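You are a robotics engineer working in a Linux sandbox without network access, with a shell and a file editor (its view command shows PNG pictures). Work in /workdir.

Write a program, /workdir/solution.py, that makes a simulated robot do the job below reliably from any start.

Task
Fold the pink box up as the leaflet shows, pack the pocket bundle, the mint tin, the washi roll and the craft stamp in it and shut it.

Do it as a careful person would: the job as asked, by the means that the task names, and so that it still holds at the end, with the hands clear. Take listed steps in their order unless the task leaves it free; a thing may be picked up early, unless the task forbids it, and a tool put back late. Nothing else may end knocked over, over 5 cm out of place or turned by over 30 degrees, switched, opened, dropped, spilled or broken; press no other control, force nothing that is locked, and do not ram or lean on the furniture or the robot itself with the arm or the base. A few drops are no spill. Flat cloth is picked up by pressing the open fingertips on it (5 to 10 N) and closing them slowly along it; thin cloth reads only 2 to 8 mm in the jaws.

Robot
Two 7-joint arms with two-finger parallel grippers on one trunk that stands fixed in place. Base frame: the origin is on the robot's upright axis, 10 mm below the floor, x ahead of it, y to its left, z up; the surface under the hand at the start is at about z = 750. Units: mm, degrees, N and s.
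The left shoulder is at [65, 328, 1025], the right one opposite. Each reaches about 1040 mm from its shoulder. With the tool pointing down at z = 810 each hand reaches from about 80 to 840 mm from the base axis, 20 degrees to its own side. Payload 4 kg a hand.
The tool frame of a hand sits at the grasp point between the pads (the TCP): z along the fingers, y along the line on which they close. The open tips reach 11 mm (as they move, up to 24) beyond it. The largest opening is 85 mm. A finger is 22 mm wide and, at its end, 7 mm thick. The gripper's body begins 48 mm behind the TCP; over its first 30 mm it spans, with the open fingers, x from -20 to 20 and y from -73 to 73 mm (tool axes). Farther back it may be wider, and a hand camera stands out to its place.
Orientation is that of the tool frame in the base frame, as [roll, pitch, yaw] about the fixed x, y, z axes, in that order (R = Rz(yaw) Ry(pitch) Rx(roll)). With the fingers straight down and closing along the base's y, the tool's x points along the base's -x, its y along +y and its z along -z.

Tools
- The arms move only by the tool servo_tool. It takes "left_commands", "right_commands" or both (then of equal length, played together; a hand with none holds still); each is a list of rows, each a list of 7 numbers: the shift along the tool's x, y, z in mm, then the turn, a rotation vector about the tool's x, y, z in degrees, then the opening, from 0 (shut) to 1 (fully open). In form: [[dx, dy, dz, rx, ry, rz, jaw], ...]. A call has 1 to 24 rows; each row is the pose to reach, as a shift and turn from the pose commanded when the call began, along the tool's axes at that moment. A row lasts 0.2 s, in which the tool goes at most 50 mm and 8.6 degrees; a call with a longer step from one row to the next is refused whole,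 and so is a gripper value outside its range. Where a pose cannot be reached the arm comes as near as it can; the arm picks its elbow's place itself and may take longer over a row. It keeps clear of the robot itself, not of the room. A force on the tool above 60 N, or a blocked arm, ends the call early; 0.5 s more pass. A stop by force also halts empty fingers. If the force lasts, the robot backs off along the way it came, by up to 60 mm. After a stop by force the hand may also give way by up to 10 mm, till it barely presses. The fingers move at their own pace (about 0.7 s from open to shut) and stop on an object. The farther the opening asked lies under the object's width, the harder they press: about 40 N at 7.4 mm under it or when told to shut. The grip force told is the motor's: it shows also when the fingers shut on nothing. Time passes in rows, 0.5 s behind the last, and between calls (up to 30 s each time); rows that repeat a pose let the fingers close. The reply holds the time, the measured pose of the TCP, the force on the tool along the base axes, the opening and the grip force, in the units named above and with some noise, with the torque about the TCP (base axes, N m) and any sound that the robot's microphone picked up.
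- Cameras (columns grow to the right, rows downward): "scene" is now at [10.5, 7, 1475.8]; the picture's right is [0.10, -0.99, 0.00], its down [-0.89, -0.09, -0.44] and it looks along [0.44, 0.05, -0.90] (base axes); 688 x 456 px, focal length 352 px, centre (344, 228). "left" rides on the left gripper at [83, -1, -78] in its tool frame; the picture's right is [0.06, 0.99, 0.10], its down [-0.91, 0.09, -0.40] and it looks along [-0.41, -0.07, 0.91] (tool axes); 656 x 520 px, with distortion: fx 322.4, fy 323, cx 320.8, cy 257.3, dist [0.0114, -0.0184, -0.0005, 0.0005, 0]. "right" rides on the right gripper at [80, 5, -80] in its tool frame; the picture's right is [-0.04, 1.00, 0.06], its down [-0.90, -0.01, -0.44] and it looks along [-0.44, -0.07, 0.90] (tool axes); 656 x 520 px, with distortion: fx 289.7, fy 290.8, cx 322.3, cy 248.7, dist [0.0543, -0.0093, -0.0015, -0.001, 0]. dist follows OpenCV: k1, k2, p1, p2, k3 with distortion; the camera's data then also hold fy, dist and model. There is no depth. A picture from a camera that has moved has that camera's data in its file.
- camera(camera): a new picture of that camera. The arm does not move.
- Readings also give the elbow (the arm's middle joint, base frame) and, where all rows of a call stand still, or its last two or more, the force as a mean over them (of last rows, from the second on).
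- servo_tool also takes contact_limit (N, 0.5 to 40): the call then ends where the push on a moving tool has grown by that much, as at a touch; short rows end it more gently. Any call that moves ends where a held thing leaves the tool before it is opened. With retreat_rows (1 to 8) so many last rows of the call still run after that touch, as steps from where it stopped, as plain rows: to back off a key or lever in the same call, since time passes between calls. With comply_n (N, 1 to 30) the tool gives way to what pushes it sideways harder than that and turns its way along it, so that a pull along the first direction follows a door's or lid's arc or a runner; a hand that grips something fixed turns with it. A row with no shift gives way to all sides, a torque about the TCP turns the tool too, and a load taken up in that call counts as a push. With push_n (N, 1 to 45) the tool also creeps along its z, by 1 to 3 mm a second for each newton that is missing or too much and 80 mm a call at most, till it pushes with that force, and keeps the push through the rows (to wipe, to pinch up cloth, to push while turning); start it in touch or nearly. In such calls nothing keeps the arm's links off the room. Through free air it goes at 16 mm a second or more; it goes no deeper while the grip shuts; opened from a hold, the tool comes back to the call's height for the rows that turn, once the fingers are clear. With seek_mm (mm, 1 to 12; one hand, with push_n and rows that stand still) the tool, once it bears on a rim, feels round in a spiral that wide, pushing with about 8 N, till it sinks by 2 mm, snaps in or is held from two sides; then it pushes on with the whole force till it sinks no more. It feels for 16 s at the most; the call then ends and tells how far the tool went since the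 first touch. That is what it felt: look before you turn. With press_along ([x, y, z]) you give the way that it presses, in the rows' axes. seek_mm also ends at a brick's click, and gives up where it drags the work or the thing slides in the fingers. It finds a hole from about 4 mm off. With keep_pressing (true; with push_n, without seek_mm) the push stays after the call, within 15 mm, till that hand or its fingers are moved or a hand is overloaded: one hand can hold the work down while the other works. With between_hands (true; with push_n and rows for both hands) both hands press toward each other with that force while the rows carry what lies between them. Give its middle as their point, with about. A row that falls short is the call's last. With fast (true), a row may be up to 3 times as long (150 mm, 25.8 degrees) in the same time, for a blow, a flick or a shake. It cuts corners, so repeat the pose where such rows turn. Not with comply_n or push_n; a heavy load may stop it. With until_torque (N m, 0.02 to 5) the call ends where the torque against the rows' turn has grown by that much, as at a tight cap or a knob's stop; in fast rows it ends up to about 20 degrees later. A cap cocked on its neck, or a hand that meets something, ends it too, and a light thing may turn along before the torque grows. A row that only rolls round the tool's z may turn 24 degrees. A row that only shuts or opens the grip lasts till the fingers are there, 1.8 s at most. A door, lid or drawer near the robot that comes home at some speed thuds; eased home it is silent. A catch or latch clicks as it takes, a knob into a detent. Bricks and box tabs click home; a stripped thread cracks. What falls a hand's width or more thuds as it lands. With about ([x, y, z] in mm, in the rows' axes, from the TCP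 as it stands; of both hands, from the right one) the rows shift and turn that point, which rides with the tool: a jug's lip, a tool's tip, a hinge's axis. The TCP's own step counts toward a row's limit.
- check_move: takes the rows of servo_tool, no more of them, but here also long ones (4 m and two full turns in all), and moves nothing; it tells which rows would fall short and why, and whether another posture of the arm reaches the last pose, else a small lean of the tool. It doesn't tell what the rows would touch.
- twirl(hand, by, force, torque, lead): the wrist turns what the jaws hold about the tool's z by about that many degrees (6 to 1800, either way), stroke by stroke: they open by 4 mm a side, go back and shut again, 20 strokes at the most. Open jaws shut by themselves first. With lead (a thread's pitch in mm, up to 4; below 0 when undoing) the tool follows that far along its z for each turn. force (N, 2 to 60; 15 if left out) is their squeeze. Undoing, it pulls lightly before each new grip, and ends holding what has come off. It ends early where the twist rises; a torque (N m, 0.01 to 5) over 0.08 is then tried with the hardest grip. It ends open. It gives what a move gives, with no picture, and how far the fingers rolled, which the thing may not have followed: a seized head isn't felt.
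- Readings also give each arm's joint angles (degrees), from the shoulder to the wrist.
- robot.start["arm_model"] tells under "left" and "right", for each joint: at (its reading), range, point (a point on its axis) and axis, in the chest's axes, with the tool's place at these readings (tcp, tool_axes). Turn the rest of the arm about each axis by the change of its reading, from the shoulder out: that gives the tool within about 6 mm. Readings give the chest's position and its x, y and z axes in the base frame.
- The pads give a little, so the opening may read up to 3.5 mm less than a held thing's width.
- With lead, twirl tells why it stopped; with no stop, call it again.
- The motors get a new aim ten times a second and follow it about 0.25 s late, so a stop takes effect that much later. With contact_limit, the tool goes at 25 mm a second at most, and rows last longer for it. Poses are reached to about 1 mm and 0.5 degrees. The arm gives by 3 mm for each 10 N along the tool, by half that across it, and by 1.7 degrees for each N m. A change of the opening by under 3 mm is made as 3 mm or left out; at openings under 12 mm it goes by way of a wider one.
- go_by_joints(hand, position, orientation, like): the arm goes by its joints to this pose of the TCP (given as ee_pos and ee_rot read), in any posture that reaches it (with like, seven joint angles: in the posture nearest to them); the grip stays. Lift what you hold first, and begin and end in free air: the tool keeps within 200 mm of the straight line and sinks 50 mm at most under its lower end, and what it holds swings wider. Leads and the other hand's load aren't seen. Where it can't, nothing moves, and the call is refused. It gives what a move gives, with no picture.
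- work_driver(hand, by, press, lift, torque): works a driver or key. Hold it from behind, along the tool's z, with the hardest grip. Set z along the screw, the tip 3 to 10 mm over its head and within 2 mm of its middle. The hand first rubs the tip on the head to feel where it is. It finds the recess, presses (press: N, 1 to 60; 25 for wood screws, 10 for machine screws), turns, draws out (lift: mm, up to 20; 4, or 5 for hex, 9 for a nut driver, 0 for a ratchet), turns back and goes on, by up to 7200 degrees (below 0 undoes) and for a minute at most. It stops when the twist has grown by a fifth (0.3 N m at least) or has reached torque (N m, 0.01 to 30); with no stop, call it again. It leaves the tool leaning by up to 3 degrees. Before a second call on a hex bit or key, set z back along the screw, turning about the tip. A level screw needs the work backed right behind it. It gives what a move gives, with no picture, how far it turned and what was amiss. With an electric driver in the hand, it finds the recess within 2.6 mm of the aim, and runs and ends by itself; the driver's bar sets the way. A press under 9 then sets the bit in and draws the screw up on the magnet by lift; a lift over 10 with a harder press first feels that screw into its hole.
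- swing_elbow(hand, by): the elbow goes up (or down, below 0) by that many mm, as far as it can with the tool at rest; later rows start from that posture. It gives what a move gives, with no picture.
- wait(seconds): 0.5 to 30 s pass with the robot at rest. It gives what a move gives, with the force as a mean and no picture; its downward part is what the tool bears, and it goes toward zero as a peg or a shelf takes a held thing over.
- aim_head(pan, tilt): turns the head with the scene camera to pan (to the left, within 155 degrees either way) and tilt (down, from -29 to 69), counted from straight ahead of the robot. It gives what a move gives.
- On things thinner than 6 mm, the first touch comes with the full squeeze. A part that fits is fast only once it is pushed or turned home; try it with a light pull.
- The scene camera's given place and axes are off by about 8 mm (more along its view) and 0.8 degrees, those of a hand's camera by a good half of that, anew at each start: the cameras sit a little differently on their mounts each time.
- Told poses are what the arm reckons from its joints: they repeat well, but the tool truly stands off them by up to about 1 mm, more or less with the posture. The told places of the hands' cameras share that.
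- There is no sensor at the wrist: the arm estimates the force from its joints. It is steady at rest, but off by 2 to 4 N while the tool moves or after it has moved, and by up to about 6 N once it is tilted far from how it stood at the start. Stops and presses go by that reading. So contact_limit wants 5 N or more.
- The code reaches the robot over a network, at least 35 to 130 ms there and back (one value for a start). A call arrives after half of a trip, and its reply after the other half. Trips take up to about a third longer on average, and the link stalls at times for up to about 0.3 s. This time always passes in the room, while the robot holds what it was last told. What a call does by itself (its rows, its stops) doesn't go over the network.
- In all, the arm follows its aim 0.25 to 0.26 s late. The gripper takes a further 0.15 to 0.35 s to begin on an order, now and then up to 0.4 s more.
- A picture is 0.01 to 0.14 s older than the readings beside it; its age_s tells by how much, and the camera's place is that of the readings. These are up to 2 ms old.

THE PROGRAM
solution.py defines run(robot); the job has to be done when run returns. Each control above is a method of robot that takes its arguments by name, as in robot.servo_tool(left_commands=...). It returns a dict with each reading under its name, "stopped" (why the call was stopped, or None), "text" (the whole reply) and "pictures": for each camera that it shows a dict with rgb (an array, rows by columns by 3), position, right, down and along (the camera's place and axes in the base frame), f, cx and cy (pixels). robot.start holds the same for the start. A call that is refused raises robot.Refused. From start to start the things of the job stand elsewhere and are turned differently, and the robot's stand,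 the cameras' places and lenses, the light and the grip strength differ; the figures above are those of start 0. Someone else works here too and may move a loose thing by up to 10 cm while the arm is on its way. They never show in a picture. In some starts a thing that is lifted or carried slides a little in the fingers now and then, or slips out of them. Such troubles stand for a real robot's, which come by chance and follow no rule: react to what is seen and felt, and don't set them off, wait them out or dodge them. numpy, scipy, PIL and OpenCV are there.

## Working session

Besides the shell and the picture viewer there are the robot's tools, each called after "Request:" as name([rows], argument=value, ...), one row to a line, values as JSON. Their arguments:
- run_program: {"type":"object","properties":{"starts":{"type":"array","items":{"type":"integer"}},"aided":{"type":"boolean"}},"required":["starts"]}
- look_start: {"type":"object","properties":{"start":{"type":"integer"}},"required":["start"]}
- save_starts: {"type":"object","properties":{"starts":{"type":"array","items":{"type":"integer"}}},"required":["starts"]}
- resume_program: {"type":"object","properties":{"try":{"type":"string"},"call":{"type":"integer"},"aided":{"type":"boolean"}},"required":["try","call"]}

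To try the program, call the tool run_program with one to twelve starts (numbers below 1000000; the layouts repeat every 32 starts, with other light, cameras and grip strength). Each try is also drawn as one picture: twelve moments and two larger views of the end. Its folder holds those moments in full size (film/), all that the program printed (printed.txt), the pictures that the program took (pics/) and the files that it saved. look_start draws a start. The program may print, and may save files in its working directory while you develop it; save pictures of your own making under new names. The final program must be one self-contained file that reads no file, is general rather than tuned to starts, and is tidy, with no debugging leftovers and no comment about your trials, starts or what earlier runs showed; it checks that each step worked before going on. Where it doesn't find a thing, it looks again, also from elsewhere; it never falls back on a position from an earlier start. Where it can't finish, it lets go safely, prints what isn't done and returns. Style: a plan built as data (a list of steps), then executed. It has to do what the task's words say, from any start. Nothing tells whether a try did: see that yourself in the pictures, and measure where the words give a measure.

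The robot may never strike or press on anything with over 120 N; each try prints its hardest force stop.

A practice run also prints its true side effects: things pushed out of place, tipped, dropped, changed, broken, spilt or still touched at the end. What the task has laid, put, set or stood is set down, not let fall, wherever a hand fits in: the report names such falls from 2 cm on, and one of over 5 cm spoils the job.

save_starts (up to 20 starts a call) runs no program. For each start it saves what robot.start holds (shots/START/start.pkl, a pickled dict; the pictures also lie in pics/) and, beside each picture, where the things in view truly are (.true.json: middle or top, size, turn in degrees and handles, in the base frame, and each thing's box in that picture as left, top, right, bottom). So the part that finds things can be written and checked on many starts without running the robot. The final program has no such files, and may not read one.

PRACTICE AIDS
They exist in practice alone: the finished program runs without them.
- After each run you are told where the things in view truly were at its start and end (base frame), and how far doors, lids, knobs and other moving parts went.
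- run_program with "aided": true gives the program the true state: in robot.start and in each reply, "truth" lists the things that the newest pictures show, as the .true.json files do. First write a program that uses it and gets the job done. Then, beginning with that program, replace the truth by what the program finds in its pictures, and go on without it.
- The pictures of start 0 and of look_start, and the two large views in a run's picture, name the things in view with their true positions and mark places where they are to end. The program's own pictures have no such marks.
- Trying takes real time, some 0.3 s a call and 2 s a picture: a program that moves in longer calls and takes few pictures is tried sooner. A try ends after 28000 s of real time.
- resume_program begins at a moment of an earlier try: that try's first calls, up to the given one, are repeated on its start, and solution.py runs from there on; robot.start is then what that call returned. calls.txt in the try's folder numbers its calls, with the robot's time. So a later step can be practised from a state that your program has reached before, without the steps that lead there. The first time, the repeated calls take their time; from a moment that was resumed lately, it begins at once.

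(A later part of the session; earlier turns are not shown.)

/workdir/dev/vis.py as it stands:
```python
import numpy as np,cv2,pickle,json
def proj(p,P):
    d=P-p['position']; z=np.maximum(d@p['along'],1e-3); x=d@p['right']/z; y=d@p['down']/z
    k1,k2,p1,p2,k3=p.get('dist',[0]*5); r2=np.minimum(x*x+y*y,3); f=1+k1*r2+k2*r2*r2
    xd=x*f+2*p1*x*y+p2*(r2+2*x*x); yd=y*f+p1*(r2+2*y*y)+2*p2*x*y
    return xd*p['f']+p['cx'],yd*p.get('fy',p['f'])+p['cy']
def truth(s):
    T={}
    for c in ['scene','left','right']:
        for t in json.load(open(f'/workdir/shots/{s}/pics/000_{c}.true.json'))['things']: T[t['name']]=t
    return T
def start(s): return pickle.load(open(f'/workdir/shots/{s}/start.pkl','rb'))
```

```bash
cd /workdir && cat src/3_view.py src/4_table.py
```

```text
# ---------------------------------------------------------------- pictures

MOUNT_SLACK = {'scene': (8, 8, 12, 0.8, 0.8, 0.8), **dict.fromkeys(HANDS, (4, 4, 6, 0.5, 0.5, 0.5))}


def blur(image, sigma):
    return cv2.GaussianBlur(image.astype(np.float32), (0, 0), sigma)


def robot_balls(arms, camera):
    """Centres and radii of balls that cover what this camera may see of the robot."""
    balls = []
    for hand in HANDS:
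        tcp, axes = arms.pose(hand)
        gap = arms.gap(hand)
        parts = [(0, side * out, up, radius) for side in (-1, 1) for out, up, radius in (
            (gap / 2 + 3, 8, 17), (gap / 2 + 8, 28, 20), (gap / 2 + 18, 50, 24), (gap / 4 + 30, 72, 28),
            (45, 92, 30), (10, 85, 30))] + [(0, 0, 125, 47)]
        if hand != camera:
            parts += [(83, 0, 104, 38), (55, 0, 200, 58)] + [(0, 0, up, 54) for up in (170, 215, 260)]
            joints = arms.joints(hand)[0]
            for a, b in ((1, 3), (3, 5)):
                balls += [(*centre, 68) for centre in np.linspace(joints[a], joints[b], 8)]
        balls += [(*(tcp + axes @ (x, y, tip_reach(gap) - up)), radius) for x, y, up, radius in parts]
    return np.array(balls)


class View:
    """A picture with its camera. The mount is the camera's error: a shift and a turn in its own axes."""

    def __init__(self, camera, picture, balls, mount):
        self.camera = camera
        self.picture = picture
        self.balls = balls
        self.colour = np.log(blur(picture['rgb'], 0.7) + 8)
        self.pink = self.colour @ np.float32([0.5, -1.5, 1])
        self.red = self.colour[..., 0] - self.colour[..., 1]
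        self.remount(mount)

    def remount(self, mount):
        told = np.array([self.picture[axis] for axis in ('right', 'down', 'along')], float).T
        self.position = vec(*self.picture['position']) + told @ mount[:3]
        self.axes = told @ turn(mount[3:])

    def project(self, points):
        lens = self.picture
        local = (points - self.position) @ self.axes
        x, y = (local[..., k] / np.maximum(local[..., 2], 1) for k in (0, 1))
        k1, k2, p1, p2, k3 = lens.get('dist', np.zeros(5))
        r2 = np.minimum(x * x + y * y, 3)
        radial = 1 + r2 * (k1 + r2 * (k2 + r2 * k3))
        u = x * radial + 2 * p1 * x * y + p2 * (r2 + 2 * x * x)
        v = y * radial + 2 * p2 * x * y + p1 * (r2 + 2 * y * y)
        return np.stack([u * lens['f'] + lens['cx'], v * lens.get('fy', lens['f']) + lens['cy']], -1)

    @staticmethod
    def sample(image, pixels):
        return cv2.remap(image, pixels.astype(np.float32), None, cv2.INTER_LINEAR, borderMode=cv2.BORDER_REPLICATE)

    def sees(self, points):
        """Which points lie in the picture and not behind the robot."""
        pixels = self.project(points)
        seen = ((pixels > 5) & (pixels < np.array(self.pink.shape[::-1]) - 6)).all(-1)
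        rays, depth = unit(points - self.position), norm(points - self.position)
        for *centre, radius in self.balls:
            to_ball = centre - self.position
            along = rays @ to_ball
            seen &= (to_ball @ to_ball - along ** 2 > radius ** 2) | (along < 0) | (along > depth + radius)
        return seen

    def on_level(self, points, height):
        """Where the rays through these points meet a level plane."""
        rays = points - self.position
        return self.position + rays * ((height - self.position[2]) / np.minimum(rays[..., 2], -1))[..., None]


class Map:
    """A view redrawn from straight above, on a level square. Rows run along x, columns along y."""

    def __init__(self, view, centre, radius, step):
        self.view, self.step = view, step
        ticks = np.arange(-radius, radius + step / 2, step)
        self.points = centre + ticks[:, None, None] * X + ticks[None, :, None] * Y
        pixels = view.project(self.points)
        self.colour = view.sample(view.colour, pixels)
        self.pink = view.sample(view.pink, pixels)
        self.seen = view.sees(self.points)

    def covered_by(self, box):
        mask = np.zeros(self.pink.shape, np.uint8)
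        for name, (axes, shift) in box.frames().items():
            corners = np.insert(PANELS[name].outline, 2, CARD, 1) @ axes.T + shift
            cells = (self.view.on_level(corners, self.points[0, 0, 2]) - self.points[0, 0]) / self.step
            cv2.fillPoly(mask, [np.int32(np.round(cells[:, 1::-1]))], 1)
        return mask > 0

    def grown(self, mask, by):
        return cv2.distanceTransform(np.uint8(~mask), cv2.DIST_L2, 5) <= by / self.step


# ---------------------------------------------------------------- seeing the box

def within(outline, points):
    """Which points lie inside a convex outline."""
    edges = np.roll(outline, -1, 0) - outline
    offsets = points[:, None, :2] - outline
    sides = edges[:, 0] * offsets[..., 1] - edges[:, 1] * offsets[..., 0]
    return (sides >= 0).all(1) | (sides <= 0).all(1)


def mark_rims(spacing=6):
    """Points along the rims of all panels: panel, place, outward direction, and whether the rim is a cut."""
    marks = []
    for index, panel in enumerate(PANELS.values()):
        joined = [other for name, other in PANELS.items()
                  if name == panel.parent or PANELS.get(other.parent) is panel]
        for a, b in zip(panel.outline, np.roll(panel.outline, -1, 0)):
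            out = unit(vec(b[1] - a[1], a[0] - b[0]))
            out *= np.sign(out @ (a - panel.outline.mean(0)))
            for point in np.linspace(a, b, max(3, int(norm(b - a) / spacing) + 1))[1:-1]:
                if point[1] > 175 and 24 < abs(point[0]) < 66:
                    continue          # the inner wall's tabs
                cut = not any(within(other.outline, (point + out)[None])[0] for other in joined)
                marks.append((index, (*point, CARD / 2), (*out, 0), cut))
    return [np.array(column) for column in zip(*marks)]


RIM_PANEL, RIM_POINT, RIM_OUT, RIM_CUT = mark_rims()
Matches = namedtuple('Matches', 'view panel point pixel across strength slack')


def stacked_frames(box):
    return [np.array(part) for part in zip(*box.frames().values())]


def card_depth(frames, eye, points):
    """How far the rays from the eye through these points go before they meet card."""
    rays, depth = unit(points - eye), np.full(len(points), np.inf)
    for panel, axes, shift in zip(PANELS.values(), *frames):
        start, along = (eye - shift) @ axes, rays @ axes
        distance = (CARD / 2 - start[2]) / np.where(abs(along[:, 2]) < 1e-6, 1e-6, along[:, 2])
        hit = (distance > 0) & within(panel.outline, start + along * distance[:, None])
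        depth = np.where(hit, np.minimum(depth, distance), depth)
    return depth


def match_rims(view, box, reach, chosen=slice(None)):
    """Looks for the box's rims within reach (mm) of where they should show.

    Against the table a rim is a drop in pink or red; against more card, a cut is a grey stripe.
    """
    frames = stacked_frames(box)
    panel, flat = RIM_PANEL[chosen], RIM_POINT[chosen]
    axes = frames[0][panel]
    point = np.einsum('nij,nj->ni', axes, flat) + frames[1][panel]
    out, face = np.einsum('nij,nj->ni', axes, RIM_OUT[chosen]), axes[:, :, 2]
    ray, depth = unit(point - view.position), norm(point - view.position)
    along = np.cross(face, out)
    aside = unit(np.cross(ray, along))
    aside *= np.where((aside * out).sum(1) < 0, -1, 1)[:, None]
    pixel = view.project(point)
    across = unit(view.project(point + along) - pixel)[:, ::-1] * (1, -1)
    scale = ((view.project(point + aside) - pixel) * across).sum(1)
    across, scale = across * np.sign(scale)[:, None], np.maximum(abs(scale), 0.05)

    facing = -(ray * out).sum(1)
    stripe = CARD * np.maximum(facing, 0) * scale * RIM_CUT[chosen]
    probe = aside * ((stripe + 2.5) / scale)[:, None]
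    before, inner, outer, beyond = card_depth(
        frames, view.position, np.vstack([point + k * probe for k in (0, -1, 1, 2.2)])).reshape(4, -1)
    on_card = np.isfinite(outer)
    usable = ((before > depth - 4) & np.isfinite(inner) & view.sees(point) & (abs((ray * along).sum(1)) < 0.9)
              & np.where(on_card, (stripe > 0.7) & (outer > depth + 12), np.isinf(beyond)))
    if not usable.any():
        return None
    # The drop shows at the face toward the camera, or a little way into the rim where that is in view.
    toward = -np.sign((ray * face).sum(1))
    lift = toward * np.select([on_card, facing < 0, RIM_CUT[chosen]], [0, 1.5, 0.6], -1.5)
    pixel, flat = view.project(point + face * lift[:, None]), flat + Z * lift[:, None]
    panel, flat, pixel, across, scale, stripe, on_card = (
        part[usable] for part in (panel, flat, pixel, across, scale, stripe, on_card))

    step = np.maximum(0.5, stripe / 4)
    limit = np.minimum((reach * scale + 1) / step, 60)
    ticks = np.arange(-int(limit.max()) - 9, int(limit.max()) + 10)
    line = pixel[:, None] + (across * step[:, None])[:, None] * ticks[:, None]
    pink, red = view.sample(view.pink, line), view.sample(view.red, line)
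    drop = np.hypot(*[np.minimum(np.gradient(cv2.GaussianBlur(profile, (19, 1), 3), axis=1), 0)
                      for profile in (pink, red)])
    red = cv2.GaussianBlur(red, (7, 1), 1)
    dip = np.minimum(np.roll(red, 6, 1), np.roll(red, -6, 1)) - red
    response = np.where(on_card[:, None], dip / np.clip(0.06 * stripe, 0.07, 0.22)[:, None], drop / 0.018)
    best = np.argmax(np.where(abs(ticks) <= limit[:, None], response, -np.inf), 1)
    left, peak, right = (response[np.arange(len(best)), best + k] for k in (-1, 0, 1))
    offset = ticks[best] + np.clip((right - left) / np.maximum(4 * peak - 2 * left - 2 * right, 1e-6), -1, 1)
    return Matches(view, panel, flat, pixel + across * (offset * step)[:, None], across,
                   np.clip(peak, 0, 1), 0.5 + 0.6 * scale)


def match_all(views, box, reach, chosen=slice(None)):
    return [m for m in (match_rims(view, box, reach, chosen) for view in views) if m is not None]


def agreement(views, box, chosen=slice(None)):
    """For each rim point in view, how well (0 to 1) the pictures bear it out."""
    return np.concatenate([m.strength for m in match_all(views, box, 1, chosen)] + [[]])


def support(views, box):
    """The share of the box's rims that the pictures bear out."""
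    strengths = agreement(views, box)
    return strengths.sum() / (len(strengths) + 5)


def rims_of(name):
    """Which rim points belong to a panel or to the panels that hang on it."""
    def hangs(other):
        return other is not None and (other == name or hangs(PANELS[other].parent))

    return np.array([hangs(other) for other in PANELS])[RIM_PANEL]


def scan_hinge(views, box, name, angles):
    """The box with this panel at the angle that the pictures bear out best."""
    rims = rims_of(name)
    return max((box.folded({name: angle}) for angle in angles),
               key=lambda trial: (agreement(views, trial, rims) - 0.4).sum())


def fit_box(views, box, loose=(), reaches=(10, 4, 2), mounts=None, height_slack=0.0):
    """Fits the box's place and its loose panels to the rims; with mounts, also those cameras."""
    cameras = list(mounts or ())
    slack = vec(30, 30, height_slack, 10, *[8] * len(loose), *[s for name in cameras for s in MOUNT_SLACK[name]])
    first = 4 + len(loose)
    state = np.zeros(len(slack))
    state[first:] = vec(*[value for name in cameras for value in mounts[name]]) / slack[first:]

    def apply(state):
        change = state * slack
        for name, mount in zip(cameras, change[first:].reshape(-1, 6)):
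            mounts[name] = mount
        for view in views:
            if view.camera in cameras:
                view.remount(mounts[view.camera])
        angles = {name: box.angles[name] + more for name, more in zip(loose, change[4:])}
        return Box(box.origin + change[:3], box.yaw + change[3], {**box.angles, **angles})

    def misses(state, matches):
        axes, shift = stacked_frames(apply(state))
        parts = [3 * state]
        for m in matches:
            shown = m.view.project(np.einsum('nij,nj->ni', axes[m.panel], m.point) + shift[m.panel])
            miss = ((shown - m.pixel) * m.across).sum(1) / m.slack * (m.strength > 0.6)
            parts.append(np.sign(miss) * np.sqrt(np.log1p(miss ** 2)))
        return np.concatenate(parts)

    for reach in reaches:
        matches = match_all(views, apply(state), reach)
        state = least_squares(misses, state, args=(matches,), max_nfev=15, ftol=1e-4).x
    return apply(state)


def search_box(view, box, radius, yaws):
    """The place and yaw at which the box's silhouette covers the pink in the picture best."""
    chart = Map(view, box.origin, radius + 330, 4)
    table = np.median(chart.pink[chart.seen & (norm(chart.points - box.origin) < 400)])
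    pink = np.where(chart.seen, np.clip(chart.pink - table, 0, 0.5), np.float32(0.15))
    margin = radius // 4
    best, found = -np.inf, box
    for yaw in box.yaw + np.asarray(yaws):
        inside = chart.covered_by(Box(box.origin, yaw, box.angles))
        around = chart.grown(inside, 25) & ~inside
        stencil = np.float32(inside / inside.sum() - around / around.sum())[margin:-margin, margin:-margin]
        _, score, _, (column, row) = cv2.minMaxLoc(cv2.matchTemplate(pink, stencil, cv2.TM_CCORR))
        if score > best:
            best, found = score, Box(box.origin + 4 * vec(row - margin, column - margin, 0), yaw, box.angles)
    return found


# ---------------------------------------------------------------- seeing the table and the things

Kind = namedtuple('Kind', 'cue length width')          # round things have no width
KINDS = {
    'pocket bundle': Kind('green', 59, 46),
    'mint tin': Kind('green', 50, None),
    'washi roll': Kind('yellow', 45, None),
    'craft stamp': Kind('print', 50, 28),
}
THING_HEIGHT = 19.0
Thing = namedtuple('Thing', 'name centre yaw length width support')
Table = namedtuple('Table', 'edge yaw behind')


def tint(chart, near):
    """Greenness and yellowness of each cell, counted from the table's colour in the near cells."""
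    chroma = chart.colour[..., 1:2] - chart.colour[..., ::2]
    return chroma - np.median(chroma[near & chart.seen], 0)


def ink(chart):
    """How much (0 to 1) each cell looks like a thin dark line."""
    grey = blur(chart.colour.mean(-1), 2 / chart.step)
    return np.clip((blur(grey, 5 / chart.step) - grey - 0.03) / 0.1, 0, 1)


def foreign(chart, box, ahead):
    """The wide areas ahead of the table's edge that are neither table nor box, such as the leaflet."""
    card = chart.covered_by(box)
    differs = (norm(blur(tint(chart, chart.grown(card, 90) & ~card), 3 / chart.step)) > 0.09) | (ink(chart) > 0.1)
    differs &= ahead & chart.seen & ~chart.grown(card, 12)
    _, labels, stats, _ = cv2.connectedComponentsWithStats(np.uint8(chart.grown(differs, 3)))
    wide = differs & (stats[:, 2:4].max(1) * chart.step > 240)[labels]
    return ~chart.grown(~chart.grown(wide, 100), 97)


def survey_table(view, box):
    """A point on the table's front edge, the yaw of that edge, and the outline of what stands behind."""
    chart = Map(view, box.origin, 450, 2.5)
    valid = chart.seen & ~chart.grown(chart.covered_by(box), 12)
    slope = np.clip(norm(np.gradient(chart.colour, axis=0)) / 0.12, 0, 1)
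    layers = np.float32(np.dstack([slope * valid, valid]))
    size, lines = len(slope), []
    for yaw in span(-20, 20, 0.4):
        shear = np.tan(np.radians(yaw))
        summed = cv2.warpAffine(layers, np.float32([[1, 0, 0], [shear, 1, -shear * (size // 2)]]),
                                (size, size)).sum(1)[:size // 2 - 15]
        lines += [(score, row, yaw) for row, score in enumerate(summed[:, 0] / (summed[:, 1] + 20))]
    good = 0.7 * max(lines)[0]
    nearest = max(row for score, row, _ in lines if score > good)
    _, row, yaw = max(line for line in lines if line[1] > nearest - 6)
    behind = foreign(chart, box, chart.points[..., 0] > box.origin[0])
    return Table(chart.points[row, size // 2], yaw, chart.points[behind])


def cue_maps(chart, near):
    """How strongly each cell looks like the middle of a green, a yellow or a printed thing."""
    green, yellow = np.moveaxis(tint(chart, near), -1, 0)
    green = np.clip((green - 0.15) / 0.2, 0, 1)
    yellow = np.clip((yellow - 0.1) / 0.4, 0, 1) * (1 - green)
    return {'green': green, 'yellow': yellow, 'print': ink(chart)}


def spot_things(view, box, table, names):
    """Rough places of these things on the table, as pairs of cue and point, the likeliest first."""
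    chart = Map(view, box.origin + vec(0, 200, THING_HEIGHT / 2), 550, 2.5)
    card = chart.covered_by(box)
    ahead = (chart.points - table.edge) @ turn(table.yaw * Z)[:, 0] > 12
    free = ahead & ~chart.grown(card, 7) & ~chart.grown(foreign(chart, box, ahead) | ~chart.seen, 12)
    cues = cue_maps(chart, chart.grown(card, 90) & ~card)
    spots = []
    for cue in (kind.cue for name, kind in KINDS.items() if name in names):
        blob = blur(cues[cue] * free, 13 / chart.step)
        (xx, xy), (_, yy) = (np.gradient(part) for part in np.gradient(blob))
        roundness = -(xx + yy) - np.hypot(xx - yy, 2 * xy)
        cell = np.unravel_index(np.argmax(roundness * free), blob.shape)
        if blob[cell] > 0.08:
            spots.append((cue, chart.points[cell]))
            free &= norm(chart.points - chart.points[cell]) > 42
    return spots
```

```bash
cd /workdir && cat src/5_job.py src/8_plan.py
```

```text
# ---------------------------------------------------------------- looking, holding and sliding

PARK = vec(380, 370, 1070)


class Job:
    """The robot with all that it has found out so far."""

    def __init__(self, robot):
        self.robot = robot
        self.box = Box((480, -150, 745))
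        self.arms = Arms(robot, self.box)
        self.mounts = {camera: np.zeros(6) for camera in MOUNT_SLACK}
        self.views = []
        self.loose = []               # panels that may have left the table
        self.table = None
        self.spots = []
        self.unpacked = list(KINDS)
        self.pinned = None

    def view(self, camera):
        picture = self.robot.camera(camera=camera)['pictures'][camera]
        return View(camera, picture, robot_balls(self.arms, camera), self.mounts[camera])

    def believe(self, box):
        self.box.origin, self.box.yaw, self.box.angles = box.origin, box.yaw, box.angles

    def expect(self, angles):
        """Notes about where a stroke has left these panels."""
        self.box.angles.update(angles)
        self.loose += [name for name in angles if name not in self.loose]

    def look(self, *panels, cameras=('scene', 'left', 'right')):
        """Brings the box's place and folds up to date. The named panels may stand at any angle."""
        self.expect({name: self.box.angles[name] for name in panels})
        self.views = views = [self.view(camera) for camera in cameras]

        def settle(box):
            box = fit_box(views, box, self.loose, (12, 5))
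            for name in panels:
                box = scan_hinge(views, box, name, span(-30 if 'ear' in name else 0, 126, 3))
            return fit_box(views, box, self.loose, (5, 2))

        box = settle(self.box)
        if support(views, box) < 0.75:
            moved = settle(search_box(views[0], self.box, 160, range(-60, 61, 3)))
            box = max(box, moved, key=lambda box: support(views, box))
        if support(views, box) < 0.5:
            raise Failed("the box isn't seen")
        self.believe(box)
        return [box.angles[name] for name in panels]

    def survey(self):
        """With both hands out of the way, looks over the box, the table and the things on it."""
        self.pinned = None
        self.arms.go_both(*[self.arms.way_up(hand, 130) + [Way(self.box.from_base(PARK * (1, side, 1)),
                                                               down(-self.box.yaw))]
                            for hand, side in HANDS.items()])
        self.look(cameras=('scene',))
        self.table = survey_table(self.views[0], self.box)
        self.spots = spot_things(self.views[0], self.box, self.table, self.unpacked)

    def stand_by(self, hand, y=None, height=110):
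        """Takes a hand off the work to its own side."""
        if self.pinned and self.pinned[0] == hand:
            self.pinned = None
        y = 240 * HANDS[hand] if y is None else y
        self.arms.hop(hand, (np.clip(self.arms.tip(hand)[0], -40, 40), y, height))

    def pin(self, hand, x, y, axes, force, pull=(0, 0)):
        """Presses the card to the table with shut fingers, already pulling against the other hand's push."""
        arms, spot = self.arms, vec(x, y, CARD)
        if self.pinned == (hand, x, y) and arms.force(hand)[2] > force / 2:
            return
        if norm(arms.tip(OTHER[hand]) - spot) < 230 or self.pinned and self.pinned[0] != hand:
            self.stand_by(OTHER[hand], y - 210 * HANDS[hand])
        self.pinned = None
        for _ in range(3):
            arms.hop(hand, spot + 80 * Z, axes)
            self.look(cameras=('scene', hand))
            if norm((arms.tip(hand) - spot)[:2]) < 15:
                break
        arms.go(hand, spot + 80 * Z, Way(spot + 7 * Z, stride=25), Way(spot, stride=4),
                Way(spot, force=-0.6 * force * Z, stride=5), Way(spot, force=(*pull, -force), stride=5))
        if abs(arms.tip(hand)[2] - CARD) > 5 or arms.force(hand)[2] < force / 2:
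            raise Failed("the card isn't pinned")
        self.pinned = hand, x, y

    def check_pin(self):
        hand, x, y = self.pinned
        if norm(self.arms.tip(hand)[:2] - (x, y)) > 12:
            raise Failed('the box slid under the pinning hand')

    def let_go(self):
        """Lifts both hands off the work, as far as that goes."""
        self.pinned = self.arms.carrying = None
        for hand in sorted(HANDS, key=lambda hand: self.arms.force(hand)[2]):
            try:
                if self.arms.gap(hand) > 1.5:
                    self.arms.go(hand, Way(gap=min(WIDEST, self.arms.gap(hand) + 15), rows=5))
                self.arms.rise(hand, 130)
            except (Failed, self.robot.Refused) as trouble:
                print(f'lifting the {hand} hand: {trouble}')


def park_arms(job):
    """Both arms go elbow-up, out of the head's view of the table."""
    arms = job.arms
    for hand, side in HANDS.items():
        park = PARK * (1, side, 1)
        try:
            arms.go(hand, job.box.from_base(park))
        except Failed:
            pass                      # the way by the joints gets round a joint's end
        arms.unwind(hand, park)
    job.robot.aim_head(pan=-8, tilt=55)


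def find_blank(job):
    for pan, tilt in ((-25, 50), (15, 50), (-8, 42), (-8, 55)):
        job.views = [job.view('scene')]
        box = fit_box(job.views, search_box(job.views[0], job.box, 400, range(-180, 180, 4)), height_slack=10)
        if agreement(job.views, box).sum() > 110:
            job.believe(box)
            return job.survey()
        job.robot.aim_head(pan=pan, tilt=tilt)
    raise Failed("the flat box isn't seen")


def work_place(job, side, y_work, y_front, y_best, room_near, room_far):
    """Where the box should lie, and whether it lies well enough already.

    The fingers need table beside the near panel and room before the leaflet beside the far one,
    both at y_work; where not both fit, the given side comes first. The things stay beyond y_front.
    """
    box, table = job.box, job.table
    frame = Box(box.origin, table.yaw)
    goal = frame.from_base((450, y_best, box.origin[2]))
    things = frame.from_base(np.reshape([point for _, point in job.spots], (-1, 3)))
    leftmost = things[things[:, 1] > 0, 1].min(initial=np.inf) - 34 - y_front
    goal[1] = min(goal[1], leftmost - 5)
    edge = frame.from_base(table.edge)[0]
    behind = frame.from_base(table.behind)
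    low = edge + room_near
    high = behind[abs(behind[:, 1] - goal[1] - y_work) < 90, 0].min(initial=1000) - room_far
    if high - low < 16:
        low = low if side == 'near' else max(high - 16, edge + 90)
        high = low + 16
    margin = min((high - low) / 2, 14)
    goal[0] = np.clip(goal[0], low + margin, high - margin)
    good = (low < -y_work * sin(box.yaw - table.yaw) < high and abs(goal[0]) < 30
            and leftmost > -8 and abs(goal[1]) < 25 and abs(box.yaw - table.yaw) < 5)
    return Box(frame.to_base(goal), table.yaw), good


def touch_card(job, hand, x, y):
    """Lowers the shut fingers on flat card and so learns the table's height."""
    arms = job.arms
    arms.hop(hand, (x, y, 28))
    if not arms.go(hand, (x, y, -30), stride=3, contact_limit=7):
        raise Failed("the card isn't felt")
    for _ in range(5):
        arms.go(hand, Way((x, y, arms.tip(hand)[2]), force=-9 * Z, rows=3))
        if arms.force(hand)[2] > 4:
            job.box.origin[2] += arms.tip(hand)[2] - CARD
            return
    raise Failed("the card isn't felt")


def slide_blank(job, side):
    """Drags the blank under a fingertip of each hand to where both can work on it."""
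    arms, box = job.arms, job.box
    for _ in range(7):
        goal, good = work_place(job, side, 0, 210, -90, 150, 212)
        if good:
            return
        # The fingers slip a little on the card, so they go farther than it should.
        swing, shift = 1.15 * np.clip(goal.yaw - box.yaw, -50, 50), 1.1 * box.from_base(goal.origin)
        grips = {'left': (vec(-30, 155, CARD), down(0, -10, 18)),
                 'right': (vec(np.clip(swing, -30, 40), -170, CARD), down())}
        touch_card(job, 'right', *grips['right'][0][:2])
        arms.hop('left', grips['left'][0] + 7 * Z, grips['left'][1])
        strokes = []
        for grip, axes in grips.values():
            force = 4 * unit(turn(swing * Z) @ grip + shift - grip) - 10 * Z
            strokes.append([Way(grip, force=-10 * Z, rows=4)] + [
                Way(turn(part * swing * Z) @ grip + part * shift, turn(part * swing * Z) @ axes, force=force)
                for part in span(0, 1, 10 / (3 * abs(swing) + norm(shift)))])
        arms.go_both(*strokes)
        job.believe(Box((*goal.origin[:2], box.origin[2]), box.yaw + swing / 1.15, box.angles))
        job.survey()
    raise Failed("the blank doesn't follow the fingers")


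def calibrate_cameras(job):
    """Finds the cameras' errors from pictures of the flat blank, with the table's height known by touch."""
    arms, views, heights = job.arms, [], []
    for hand, side in HANDS.items():
        touch_card(job, hand, 0, 50 * side)
        heights.append(job.box.origin[2])
        for x, height, yaw in ((0, 90, 80), (0, 90, -80), (-50, 170, 0)):
            arms.hop(hand, (x, 50 * side, height), down(yaw * side))
            views.append(job.view(hand))
        arms.go(hand, job.box.from_base(PARK * (1, side, 1)))
    job.box.origin[2] = np.mean(heights)
    mounts = {camera: mount.copy() for camera, mount in job.mounts.items()}
    box = fit_box(views, search_box(views[-1], job.box, 160, range(-45, 46, 3)), reaches=(15, 8))
    box = fit_box(views, box, reaches=(12, 6, 3, 2), mounts=mounts)
    scene = job.view('scene')
    seen = fit_box([scene], search_box(scene, box, 80, range(-6, 7, 2)))
    mounts['scene'][:3] += (box.origin - seen.origin) @ scene.axes
    box = fit_box(views + [scene], box, reaches=(10, 4, 2), mounts=mounts)
    if min(support([view], box) for view in views + [scene]) < 0.7:
        raise Failed("the cameras don't agree")
    job.mounts = mounts
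    job.believe(box)
    job.survey()


# ---------------------------------------------------------------- the plan

PLAN = [
    ('clear the view', park_arms),
    ('find the flat box', find_blank),
    ('lay it square', slide_blank, 'near'),
    ('check the cameras', calibrate_cameras),
    ('fold the near side up', fold_side, 'near'),
    ('make room behind', slide_blank, 'far'),
    ('fold the far side up', fold_side, 'far'),
    *[(f'fold the {side} {end} ear in', fold_ear, side, end) for end in ('back', 'front') for side in ('far', 'near')],
    ('raise the front wall', raise_front_wall),
    ('roll it over till its tabs catch', roll_wall_over),
    ('draw the lid into reach', slide_tray, 'near'),
    ('fold the near wing up', fold_wing, 'near'),
    ('make room behind the lid', slide_tray, 'far'),
    ('fold the far wing up', fold_wing, 'far'),
    ('fold the flap up', fold_flap),
    ('raise the back wall', raise_back_wall),
    ('shut the lid', shut_lid),
]
TRIES = 3


def carry_out(job, plan):
    for index, (title, action, *details) in enumerate(plan):
        for _ in range(TRIES):
            try:
                action(job, *details)
                print('done:', title)
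                break
            except (Failed, job.robot.Refused) as trouble:
                print(f'{title}: {trouble}')
                job.let_go()
        else:
            print('NOT DONE:', '; '.join(step[0] for step in plan[index:]))
            return


def run(robot):
    carry_out(Job(robot), PLAN)
```

```bash
cd /workdir && cat src/6_fold.py
```

```text
# ---------------------------------------------------------------- folding

def lift_edge(job, hand, hinge, out, length, axes, force, lift, top):
    """Starts a flat panel: a fingertip pushes on its cut toward the hinge and rubs it upward."""
    arms = job.arms

    def at(reach, height=0.0):
        return hinge + out * (reach + FINGER) + height * Z

    arms.hop(hand, at(length + 6, 4), axes, 70)
    arms.go(hand, at(length + 5, -0.5), Way(at(length), force=-2 * Z), stride=4)
    felt = length
    for _ in range(4):
        arms.go(hand, Way(at(felt), force=-force * out - 2 * Z), stride=4)
        guess, felt = felt, (arms.tip(hand) - hinge) @ out - FINGER
        if guess - felt < 1.2:
            break
    if abs(felt - length) > 7:
        raise Failed("the card's edge isn't felt")
    ways = []
    for angle in span(0, top, 150 / length):
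        along, normal = out * cos(angle) + Z * sin(angle), Z * cos(angle) - out * sin(angle)
        ways.append(Way(at(felt - length) + length * along, force=lift * min(1, angle / 14) * normal - force * along))
    arms.go(hand, *ways)
    arms.go(hand, at(length * cos(top) + 3, length * sin(top) + 5), at(length + 6, length * sin(top)), stride=12)


def fold_over(job, hand, hinge, out, length, axes, now, top, hold):
    """Pushes a started panel from outside over to the top angle, and lets it spring back."""
    arms = job.arms

    def at(angle):
        if angle <= 90:
            reach, height = length * cos(angle), max(1.5, length * sin(angle) - 13)
        else:
            reach, height = (length - 13) * cos(angle), 1.5 + (length - 13) * sin(angle) - 1.5 * cos(angle)
        return hinge + out * (reach + 1.5 * sin(angle) + FINGER) + height * Z

    first = np.clip(now - 25, 15, 60)
    arms.hop(hand, at(first) + 7 * out + 0.5 * Z, axes, 70)
    arms.go(hand, *[Way(at(angle), force=-4 * out) for angle in span(first, 90, 7.5)],
            *[Way(at(angle), force=5.6 * (Z * cos(angle) - out * sin(angle))) for angle in span(90, top, 10)[1:]])
    arms.wait(hold)
    arms.go(hand, *[at(angle) for angle in span(top, 55, 20)])


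Crease = namedtuple('Crease', 'least most first hold force lift')
CREASES = {
    'side': Crease(84, 96, 148, 10, 14, 4.5),
    'wing': Crease(90, 108, 162, 4, 17, 4.7),
    'flap': Crease(70, 86, 133, 2, 15, 5.3),      # stays springy: its rub keeps the lid shut
}


def crease(job, name, hand, y=0):
    """Folds a side, a wing or the flap till it rests at its angle."""
    panel, want = PANELS[name], CREASES[name.split()[-1]]
    hinge, out = panel.hinge * (1, 1, 0) + y * Y, panel.out
    axes = down(90 * out[1])
    top = None
    for _ in range(8):
        job.arms.hop(hand, hinge + 25 * out + 90 * Z, axes)
        angle, = job.look(name)
        job.check_pin()
        if angle >= want.least:
            return
        if angle < 16:
            lift_edge(job, hand, hinge, out, panel.length, axes, want.force, want.lift, 48)
            job.expect({name: 25})
        else:
            top = want.first if top is None else min(176, top + min(15, (want.least + 4 - angle) / 0.65))
            fold_over(job, hand, hinge, out, panel.length, axes, angle, top, want.hold)
            job.expect({name: 0.58 * top, **{ear: -15 for ear, p in PANELS.items() if p.parent == name}})
    raise Failed(f"the {name} doesn't stay up")


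def fold_side(job, side):
    sign = SIDES[side]
    holder = 'left' if side == 'far' else 'right'
    job.pin(holder, -25 * sign, 35 * sign, down(0, -5 * sign, 20 * sign), 34)
    crease(job, side + ' side', OTHER[holder], -5 * sign)


def fold_ear(job, side, end):
    """Swings an ear in round its upright hinge, far enough to rest square."""
    arms, name = job.arms, f'{side} {end} ear'
    sx, sy = SIDES[side], 1 if end == 'front' else -1
    hand = 'left' if end == 'front' else 'right'
    job.pin(OTHER[hand], 0, -40 * sy, down(0, 0, -20 * sy), 20)
    hinge = vec(81.5 * sx, 73.5 * sy, 7)
    axes = down(0, np.clip((280 - arms.stretch(hand, hinge + vec(38 * sx, 30 * sy, 0))) / 5, 0, 14))

    def at(angle):
        along, normal = vec(-sx * sin(angle), sy * cos(angle), 0), vec(sx * cos(angle), sy * sin(angle), 0)
        return Way(hinge + 42 * along + (1.5 + abs(normal) @ (FINGER, 12, 0)) * normal, force=-2 * normal)

    for top in (150, 160, 168, None):
        arms.hop(hand, (40 * sx - 20, 120 * sy, 90))
        angle, = job.look(name)
        job.check_pin()
        if angle > 76:
            return
        if top:
            first = min(angle - 15, 40)
            arms.hop(hand, at(first).tip, axes, 75)
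            arms.go(hand, *map(at, span(first, top, 10)))
            arms.wait(3)
            arms.go(hand, *map(at, span(top, 65, 20)))
            job.expect({name: 87})
    raise Failed(f"the {name} doesn't stay in")


def raise_front_wall(job):
    """Starts the inner wall, stands the front wall up by pushing on it, and creases the wall's top."""
    arms, axes = job.arms, down(-90)
    job.pin('right', 0, -45, down(0, 0, -22), 36)
    for _ in range(4):
        arms.hop('left', (12, 190, 110), axes)
        started, = job.look('inner wall')
        job.check_pin()
        if started > 11:
            break
        lift_edge(job, 'left', vec(12, 128.6, 0), Y, 50.8, axes, 14, 4.5, 54)
    else:
        raise Failed("the inner wall doesn't come off the table")

    def at(angle):
        radius = np.interp(angle, (0, 10, 30, 60), (101, 97, 87, 84))
        leaning = down(-90, 0, np.interp(angle, (0, 20, 50, 90), (0, 20, 20, 0)))
        corner = vec(12, 76.5 + radius * cos(angle) + 1.5 * sin(angle), 1 + radius * sin(angle))
        return Way(corner - FINGER * leaning[:, 0], leaning, force=-np.interp(angle, (0, 40), (4, 2)) * Y)

    arms.hop('left', (12, 196, 2), axes)
    arms.go('left', at(0)._replace(stride=4), *map(at, [*range(3, 20, 3), 22, 26, *range(30, 91, 5)]))
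    arms.go('left', *[Way((0, y + FINGER, z), force=(0, -inward, -downward), rows=4) for y, z, inward, downward in (
        (70, 72, 5, 2), (65, 63, 7, 6), (62, 57, 5, 14), (61, 52, 4, 25), (61, 52, 4, 32))], stride=3)
    arms.wait(5)
    arms.go('left', (0, 73, 57), (0, 77, 70), (0, 86, 90), stride=6)
    arms.hop('left', (0, 170, 120), axes)
    job.expect({'front wall': 54, 'wall top': 45, 'inner wall': 27})
    if job.look('front wall', 'wall top')[0] < 35:
        raise Failed("the front wall doesn't stay up")


def roll_wall_over(job):
    """One finger hooks the inner wall down over the ears, and the jaws squeeze its tabs into their slots."""
    arms = job.arms
    job.pin('right', 0, -45, down(0, 0, -22), 36)

    def at(y, z, gap, lean=0, press=0, rows=1):
        axes = down(0, 0, -lean)
        return Way(vec(-42, y, z) - axes[:, 1] * gap / 2, axes, gap, -press * Z, rows=rows)

    arms.hop('left', at(132, 50, 56).tip, height=105, gap=56)
    arms.go('left', *[at(y, z, 56, press=2) for y, z in ((100, 54), (80, 60), (60, 60), (43, 55), (33, 42))], stride=6)
    clicks = 0
    for y, z, gap, lean in ((33, 31, 47, 0), (38, 21, 42, 4), (45, 14, 37, 8), (53, 12, 30, 8), (59, 12, 24, 8),
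                            (64, 12, 19.5, 8), (68.3, 12, 15.5, 8), (70, 13, 9, 2.5)):
        arms.go('left', at(y, z, gap, lean, rows=4))
        clicks += arms.reading['text'].count('click')
        if arms.force('left')[2] > 15:
            raise Failed('the inner wall jams')
    arms.go('left', at(70, 13, 9, 2.5, press=10, rows=5))
    clicks += arms.reading['text'].count('click')
    arms.go('left', at(64, 13, 21, 2.5, rows=6))
    arms.hop('left', (0, 140, 110), down(-90))
    job.expect({'front wall': 90, 'wall top': 85, 'inner wall': 95, 'near front ear': 90, 'far front ear': 90})
    if job.look('front wall')[0] < 82:
        raise Failed("the tabs haven't caught")
    arms.hop('left', (0, 73, 60), down(-90), 80)
    arms.go('left', Way((0, 73, 52), force=-30 * Z), stride=3)
    arms.wait(3)
    arms.rise('left')
    job.expect({'wall top': 90, 'inner wall': 90})


def slide_tray(job, side):
    """Cages the front wall between the left fingers and draws the lid into both hands' reach."""
    arms, box = job.arms, job.box
    job.stand_by('right', -330, 200)
    job.stand_by('left', 420, 280)
    for _ in range(4):
        job.look(cameras=('scene',))
        goal, good = work_place(job, side, -200, 105, 20, 138, 200)
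        if good:
            return
        grip = vec(0, 73, 27)
        arms.hop('left', grip, gap=30)
        arms.go('left', Way(grip, gap=13, rows=4))
        arms.go('left', Way(box.from_base(goal.to_base(grip)), down(goal.yaw - box.yaw), rows=4), stride=10)
        arms.go('left', Way(gap=30, rows=4))
        job.believe(Box(goal.origin, goal.yaw, box.angles))
        job.stand_by('left', 350, 280)
    job.look(cameras=('scene',))


def fold_wing(job, side):
    sign = SIDES[side]
    holder = 'left' if side == 'far' else 'right'
    job.pin(holder, -27 * sign, -205 + 25 * sign, down(0, -4 - 4 * sign, 23 * sign), 26, (7 * sign, 0))
    crease(job, side + ' wing', OTHER[holder], -5)


def fold_flap(job):
    job.pin('left', 0, -175, down(0, 0, 25), 26, (0, -7))
    crease(job, 'flap', 'right')


def on_lid(x, along, inward, wall, lid):
    """The point so far along the lid and inside it, with the back wall and the lid folded by these angles."""
    slope = wall + lid
    return PANELS['back wall'].hinge + vec(x, -49.1 * cos(wall) - along * cos(slope) + inward * sin(slope),
                                           49.1 * sin(wall) + along * sin(slope) + inward * cos(slope))


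def behind_lid(wall, lid, force=1.2):
    """The right fingertips against the lid's outside."""
    slope = wall + lid
    axes = down(-90, 0, -np.interp(slope, (30, 70, 120), (48, 42, 20)))
    normal = vec(0, sin(slope), cos(slope))
    tip = on_lid(0, 108, -1.5, wall, lid) + FINGER * axes[:, 0] - normal * max(0, 2 * FINGER * axes[:, 0] @ normal)
    return Way(tip, axes, force=force * normal + Y * min(1, lid / 40))


def raise_back_wall(job):
    """Lifts the lid by a wing, then pushes it from below till the back wall is creased."""
    arms = job.arms
    job.pin('left', 0, 15, down(90, 0, 18), 22)
    sign = -1 if job.box.origin[0] > 450 else 1

    def at_wing(wall, x=77, gap=0, rows=1):
        return Way(on_lid(sign * x, 58, 20, wall, 0), down(-90, 0, wall - 42), gap, rows=rows)

    for _ in range(5):
        arms.hop('right', (0, -300, 170), down(-90))
        wall, = job.look('back wall')
        job.check_pin()
        if wall > 36:
            return
        if wall < 16:
            arms.go('right', Way(on_lid(sign * 85, 110, 70, wall, 0), down(-90, 0, wall - 42), 50),
                    at_wing(wall, 85, 50, 4), at_wing(wall, 81, 20, 3), at_wing(wall, rows=6))
            arms.go('right', *map(at_wing, span(wall, 52, 4)))
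            arms.wait(3)
            arms.go('right', *map(at_wing, span(52, 22, 7)), at_wing(22, 82, 50, 5),
                    Way(on_lid(sign * 82, 70, 70, 22, 0), stride=20))
            job.expect({'back wall': 21, 'lid': 0})
        else:
            arms.go('right', Way((0, -295, 50), down(-90, 0, -45)), behind_lid(14, 0, 0)._replace(stride=15))
            arms.go('right', *[behind_lid(angle, 0) for angle in span(14, 90, 5)],
                    *[behind_lid(90, angle) for angle in (5, 10, 15)])
            arms.wait(8)
            arms.go('right', *[behind_lid(angle, 0, 0) for angle in span(90, 30, 8)], (0, -290, 90))
            job.expect({'back wall': 43})
    raise Failed("the back wall doesn't stay up")


def shut_lid(job):
    """The right hand swings the lid over while the left stops the box and then guides the flap inside."""
    arms, axes = job.arms, down(90, 0, 17)
    corner = FINGER * axes[:, 0]

    def on_flap(lid, flap=116):
        return Way(on_lid(0, 144.8 + 19 * cos(flap), 19 * sin(flap), 90, lid) + corner, force=-3 * Y)

    job.pinned = None
    arms.hop('right', (0, -300, 170), down(-90))
    arms.hop('left', vec(0, 90, 100) + corner, axes)
    wall, = job.look('back wall')
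    first = max(14, wall - 14)
    arms.go('left', vec(0, 90, 42) + corner, Way(vec(0, 78, 42) + corner, stride=5))
    arms.go('right', Way((0, -295, 70), down(-90, 0, -45)), behind_lid(first, 0, 0)._replace(stride=20))
    arms.go('right', *[behind_lid(angle, 0) for angle in span(first, 90, 5)],
            *[behind_lid(90, angle) for angle in span(0, 60, 4)])
    job.expect({'back wall': 88, 'lid': 62})
    job.look()
    arms.go('left', (0, 100, 42), (0, 100, 108), on_flap(60)._replace(stride=8))
    angles = span(60, 78, 2)
    arms.go_both([on_flap(angle) for angle in angles], [behind_lid(90, angle) for angle in angles])
    arms.go('left', (0, 105, 66), (0, 150, 120))
    arms.go('right', *[behind_lid(90, angle, 4) for angle in span(78, 92, 2)])
    arms.wait(10)
    arms.hop('right', (0, -200, 190), down(-90))
    job.expect({'back wall': 88, 'lid': 91, 'flap': 88})
    lid, = job.look('lid')
    if lid + job.box.angles['back wall'] < 174:
        raise Failed("the lid doesn't stay shut")
```

```bash
cd /workdir && cat dev/build.py dev/wrap.py dev/ed.py dev/load.py dev/L dev/lk.py; ls; ls tries 2>/dev/null | tail -5
```

```text
#!/usr/bin/env python3
# build.py final | [last=N] [cheat=1] [res=RUN:STEP] [tries=N] [extra=file]
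import sys,glob,pickle,base64
a=dict(x.split('=') if '=' in x else (x,1) for x in sys.argv[1:])
s=''.join(open(f).read() for f in sorted(glob.glob('/workdir/src/[0-9]*.py')))
if 'final' not in a:
    st=None
    if 'res' in a:
        r,k=a['res'].split(':'); d=glob.glob(f'/workdir/runs/{int(r):03d}_*')[0]; b=pickle.load(open(d+'/rec.pkl','rb'))['states'][int(k)]
        st=base64.b64encode(b); print('resume',d.split('/')[-1],'call',pickle.loads(b)['n'])
    s+=open('/workdir/dev/wrap.py').read()+f"STATE={st!r}\nLAST={a.get('last')}\nCHEAT={a.get('cheat',0)}\n"+(f"TRIES={a['tries']}\n" if 'tries' in a else '')
    if 'extra' in a: s+=open(a['extra']).read()
compile(s,'s','exec'); open('/workdir/solution.py','w').write(s)

# ======== dev wrapper
import pickle,base64,traceback,time
_log=open('log.txt','w')
def print(*a): _log.write(' '.join(str(x) for x in a)+'\n'); _log.flush()
TN=lambda n:n.replace('pink box ','').replace('left','far').replace('right','near').replace('lid ','')
def fmt(v,d=0): return '['+','.join(f'{x:.{d}f}' for x in v)+']'
class Proxy:
    def __init__(s,r):
        s.r=r; s.n=0; s.Refused=r.Refused; s.start=r.start; s.T={}; s.age={}; s.clock=0; s.job=None; s.old={}; s.note(r.start)
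    def note(s,x):
        t=x.get('truth') or []; t=t['things'] if isinstance(t,dict) else t
        for k in t: s.T[TN(k['name'])]=k; s.age[TN(k['name'])]=s.n
        s.clock=x.get('clock',s.clock)
    def box(s):
        T=s.T
        if 'pink box' not in T: return None
        A=[(0,0)];B=[T['pink box']['centre'][:2]]
        for k in ('far side','near side','front wall','back wall'):
            if k in T and s.age[k]>=s.age['pink box']: A.append(PANELS[k].hinge[:2]);B.append(T[k]['pivot'][:2])
        yaw=T['pink box']['yaw']%360-180; c=(np.array(B)-np.array(A)@turn(yaw*Z)[:2,:2].T).mean(0)
        return Box((*c,(T['pink box']['foot_top_z'][0]+T['pink box']['centre'][2]-1.5)/2),yaw,{k:v['now'] for k,v in T.items() if 'now' in v})
    def __getattr__(s,k):
        f=getattr(s.r,k)
        def g(**a):
            s.n+=1; x=f(**a); s.note(x)
            ex=' | '.join(l for l in x['text'].split('\n') if l and not l.startswith(('clock','stops so far','left_','right_','chest','head pan','left joints allow','right joints allow','hardest press')))
            if k!='camera' and ex and 'as much as was asked' not in ex: print(f'  #{s.n} NOTE',ex.replace('the commanded pose is now the measured one','')[:170])
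            if k in('servo_tool','wait') and s.job:
                A=s.job.arms; old=A.reading; A.reading=x
                an={''.join(w[0] for w in k.split()):v['now'] for k,v in s.T.items() if 'now' in v and k!='far wing'}
                if 'far wing' in s.T: an['Fw']=s.T['far wing']['now']
                ch={k:v for k,v in an.items() if abs(v-s.old.get(k,0))>1.9}; s.old.update(ch)
                print(f'    .{s.n}',*[f"{h[0]}{fmt(A.tip(h),1)} F{fmt(A.force(h))}"+(f" g{A.gap(h):.1f}" if A.gap(h)>1 else '') for h in HANDS if h+'_commands' in a],*[f'{k}={v:.0f}' for k,v in ch.items()]); A.reading=old
            return x
        return g
REC=[]
_view=Job.view
def view(s,c):
    v=_view(s,c); v.n=s.robot.n
    REC.append(dict(kind='view',n=v.n,cam=c,pic={k:x for k,x in v.picture.items() if k!='rgb'},balls=v.balls,mount=s.mounts[c].copy(),T=dict(s.robot.T),box=vars(s.box.folded({})),table=s.table and tuple(s.table),unpacked=list(s.unpacked))); return v
Job.view=view
def cmp(s,panels=()):
    t=s.robot.box(); b=s.box; o=f"#{s.robot.n} t={s.robot.clock:.0f} {fmt(b.origin)}{b.yaw:.1f}"
    if s.views: a=agreement(s.views,b); o+=f" s{a.sum()/(len(a)+1e-9):.2f}"
    if t is None: return o+' '+' '.join(f"{k}={b.angles[k]:.0f}" for k in panels)
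    return o+f" e{fmt([*(b.origin-t.origin),b.yaw-t.yaw],1)} "+' '.join(f"{k}={b.angles[k]:.0f}/{t.angles[k]:.0f}" for k in PANELS if k in panels or (abs(b.angles[k]-t.angles[k])>7 and s.robot.age.get(k,0)>s.robot.n-3))
_look=Job.look
def look(s,*p,**k):
    r=dict(kind='look',panels=p,before=vars(s.box.folded({})),loose=list(s.loose),mounts={c:m.copy() for c,m in s.mounts.items()}); REC.append(r)
    try: x=_look(s,*p,**k)
    finally:
        t=s.robot.box(); r.update(views=[v.n for v in s.views],true=t and vars(t),after=vars(s.box.folded({})),fresh=[k for k,n in s.robot.age.items() if n>s.robot.n-len(s.views)]); print('  look',cmp(s,p))
    if t and CHEAT:
        if norm((t.origin-s.box.origin)[:2])>(4 if s.mounts['left'].any() else 35): s.box.origin[:2]=t.origin[:2]; s.box.yaw=t.yaw; print('  CHEAT pose')
        for n in p:
            if abs(t.angles[n]-s.box.angles[n])>6 and n in r['fresh']: s.box.angles[n]=t.angles[n]; print('  CHEAT',n)
        x=[s.box.angles[n] for n in p]
    return x
Job.look=look
def run(robot):
    P=Proxy(robot); first=0
    if STATE:
        st=pickle.loads(base64.b64decode(STATE)); first=st['step']; P.n=st['n']; P.start={**st['reading'],'arm_model':st['model']}
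    job=P.job=Job(P)
    if STATE:
        job.believe(Box(**st['box'])); job.arms.aim=st['aim']; vars(job).update(st['job']); job.table=st['table'] and Table(*st['table'])
        job.views=[job.view('scene')]
    ST={}
    def wrap(i,f):
        def g(job,*a):
            ST.setdefault(i,pickle.dumps(dict(step=i,n=P.n,reading={k:v for k,v in job.arms.reading.items() if k not in('pictures','truth')},model=job.arms.model,box=vars(job.box),aim=job.arms.aim,table=job.table and (*job.table[:2],job.table[2][::5].astype('f4')),job={k:v for k,v in vars(job).items() if k not in('robot','box','arms','views','table')})))
            print(f'== {i} {f.__name__}',*a,cmp(job)); f(job,*a)
        return g
    try: carry_out(job,[(t,wrap(i,f),*a) for i,(t,f,*a) in enumerate(PLAN)][first:LAST])
    except Exception: print('CRASH',traceback.format_exc())
    print('== end',cmp(job,PANELS))
    pickle.dump(dict(rec=REC,states=ST),open('rec.pkl','wb'))
import re,glob
def _f(k): return glob.glob(f'/workdir/src/{k}_*.py')[0] if isinstance(k,int) else '/workdir/'+k
def rep(k,a,b,n=1):
    s=open(_f(k)).read(); assert s.count(a)>=1 and (n==0 or s.count(a)==n),(s.count(a),a); open(_f(k),'w').write(s.replace(a,b))
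def fn(k,name,new):
    "replace a def (top level or method) by new text"
    s=open(_f(k)).read(); m=re.search(r'^( *)(def|class) '+name+r'\b',s,re.M); assert m,name; ind=len(m.group(1))
    e=re.compile(r'\n+(?= {0,%d}[^ \n])|\n*\Z'%ind).search(s,m.end())
    open(_f(k),'w').write(s[:m.start()]+(new.strip('\n')+s[e.start():] if new else s[e.end():]))
import glob,sys,time,pickle,json,os
for f in sorted(glob.glob('/workdir/src/[0-9]*.py')): exec(compile(open(f).read(),f,'exec'))
sys.path.insert(0,'/workdir/dev')
from vis import truth,start
np.set_printoptions(precision=1,suppress=True,linewidth=170)
_S=start(3)
class Stub: pass
def arms_of(reading,box=None,model=None):
    r=Stub(); r.start={'arm_model':model or _S['arm_model'],**reading}; return Arms(r,box or Box())
def draw(view,box,scale=2,reach=2):
    im=cv2.resize(view.picture['rgb'][...,::-1].copy(),None,fx=scale,fy=scale,interpolation=cv2.INTER_CUBIC)
    m=match_rims(view,box,reach)
    if m is None: return im
    A,T=stacked_frames(box); px=view.project(np.einsum('nij,nj->ni',A[m.panel],m.point)+T[m.panel])
    for p,s in zip(px,m.strength): cv2.circle(im,tuple(int(round(x)) for x in (p+.5)*scale-.5),1,(0,255,0) if s>.6 else (255,0,0),-1)
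    return im
def rundir(r): return glob.glob(f'/workdir/runs/{int(r):03d}_*')[0]
def recs(r):
    R=pickle.load(open(rundir(r)+'/rec.pkl','rb'))['rec']; F=sorted(glob.glob(rundir(r)+'/pics/*.png'),key=lambda f:int(f.split('/')[-1].split('_')[0])); V=[x for x in R if x['kind']=='view']
    assert len(F)>=len(V),(len(F),len(V))
    for x,f in zip(V,F[-len(V):]): assert x['cam'] in f; x['file']=f
    return R
def getview(r,x,mount=None):
    rgb=cv2.imread(x['file'])[...,::-1]
    v=View(x['cam'],{**x['pic'],'rgb':rgb},x['balls'],x['mount'] if mount is None else mount); v.n=x['n']; v.rec=x; return v
def vrecs(r): return {x['n']:x for x in recs(r) if x['kind']=='view'}
def sheet(ims,cols,f='/workdir/v/a.png'):
    H=max(i.shape[0] for i in ims);W=max(i.shape[1] for i in ims); M=np.zeros((-(-len(ims)//cols)*H,cols*W,3),'u1')
    for k,i in enumerate(ims): M[k//cols*H:k//cols*H+i.shape[0],k%cols*W:k%cols*W+i.shape[1]]=i
    cv2.imwrite(f,M)
def edge_res(V,box,D):
    A,T=stacked_frames(box)
    for m in match_all(V,box,3):
        px=m.view.project(np.einsum('nij,nj->ni',A[m.panel],m.point)+T[m.panel]); r=((m.pixel-px)*m.across).sum(1)/((m.slack-.5)/.6)
        for k,p,x,s in zip(m.panel,m.point,r,m.strength):
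            i=np.argmin(norm((RIM_POINT-p)[:,:2])+99*(RIM_PANEL!=k)); o=RIM_OUT[i]
            if s>.6: D.setdefault((list(PANELS)[k].replace('near ','').replace('far ',''),round(float(o[0]*np.sign(p[0])),2)+0,round(float(o[1]),2)+0),[]).append(x)
    return D
#!/bin/bash
# L run [from-step [to-step]] : detail ; L -s run... : summary
if [ "$1" = -s ]; then shift; for r in "$@"; do d=$(ls -d /workdir/runs/$(printf %03d $r)_*); echo "--- $d"; grep -v '^    \.\|^done' $d/log.txt | cut -c1-190; done
else d=$(ls -d /workdir/runs/$(printf %03d $1)_*); awk -v a=${2:-0} -v b=${3:-${2:-99}} '/^== [0-9]/{k=$2} k>=a&&k<=b' $d/log.txt | cut -c1-190; fi
exec(open('/workdir/dev/load.py').read())
# lk.py run look-number... : redo looks and draw
r=sys.argv[1]; R=recs(r); VR={x['n']:x for x in R if x['kind']=='view'}; ims=[]
for L in R:
    if L['kind']=='look' and str(L['views'][-1]) in sys.argv[2:]:
        b=Box(**L['after'])
        if 'true' in sys.argv: b=b.folded({k:v for k,v in L['true']['angles'].items() if k in L['fresh']})
        for n in L['views']:
            v=getview(r,VR[n])
            if v.camera=='scene':
                u,w=np.clip(v.project(b.to_base((0,-60,20))),(110,87),(578,369)).astype(int); ims.append(draw(v,b,3)[3*w-260:3*w+260,3*u-328:3*u+328])
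            else: ims.append(draw(v,b,1)[::-1,::-1])
sheet(ims,3)
dev
pics
runs
shots
solution.py
src
start0
v
```

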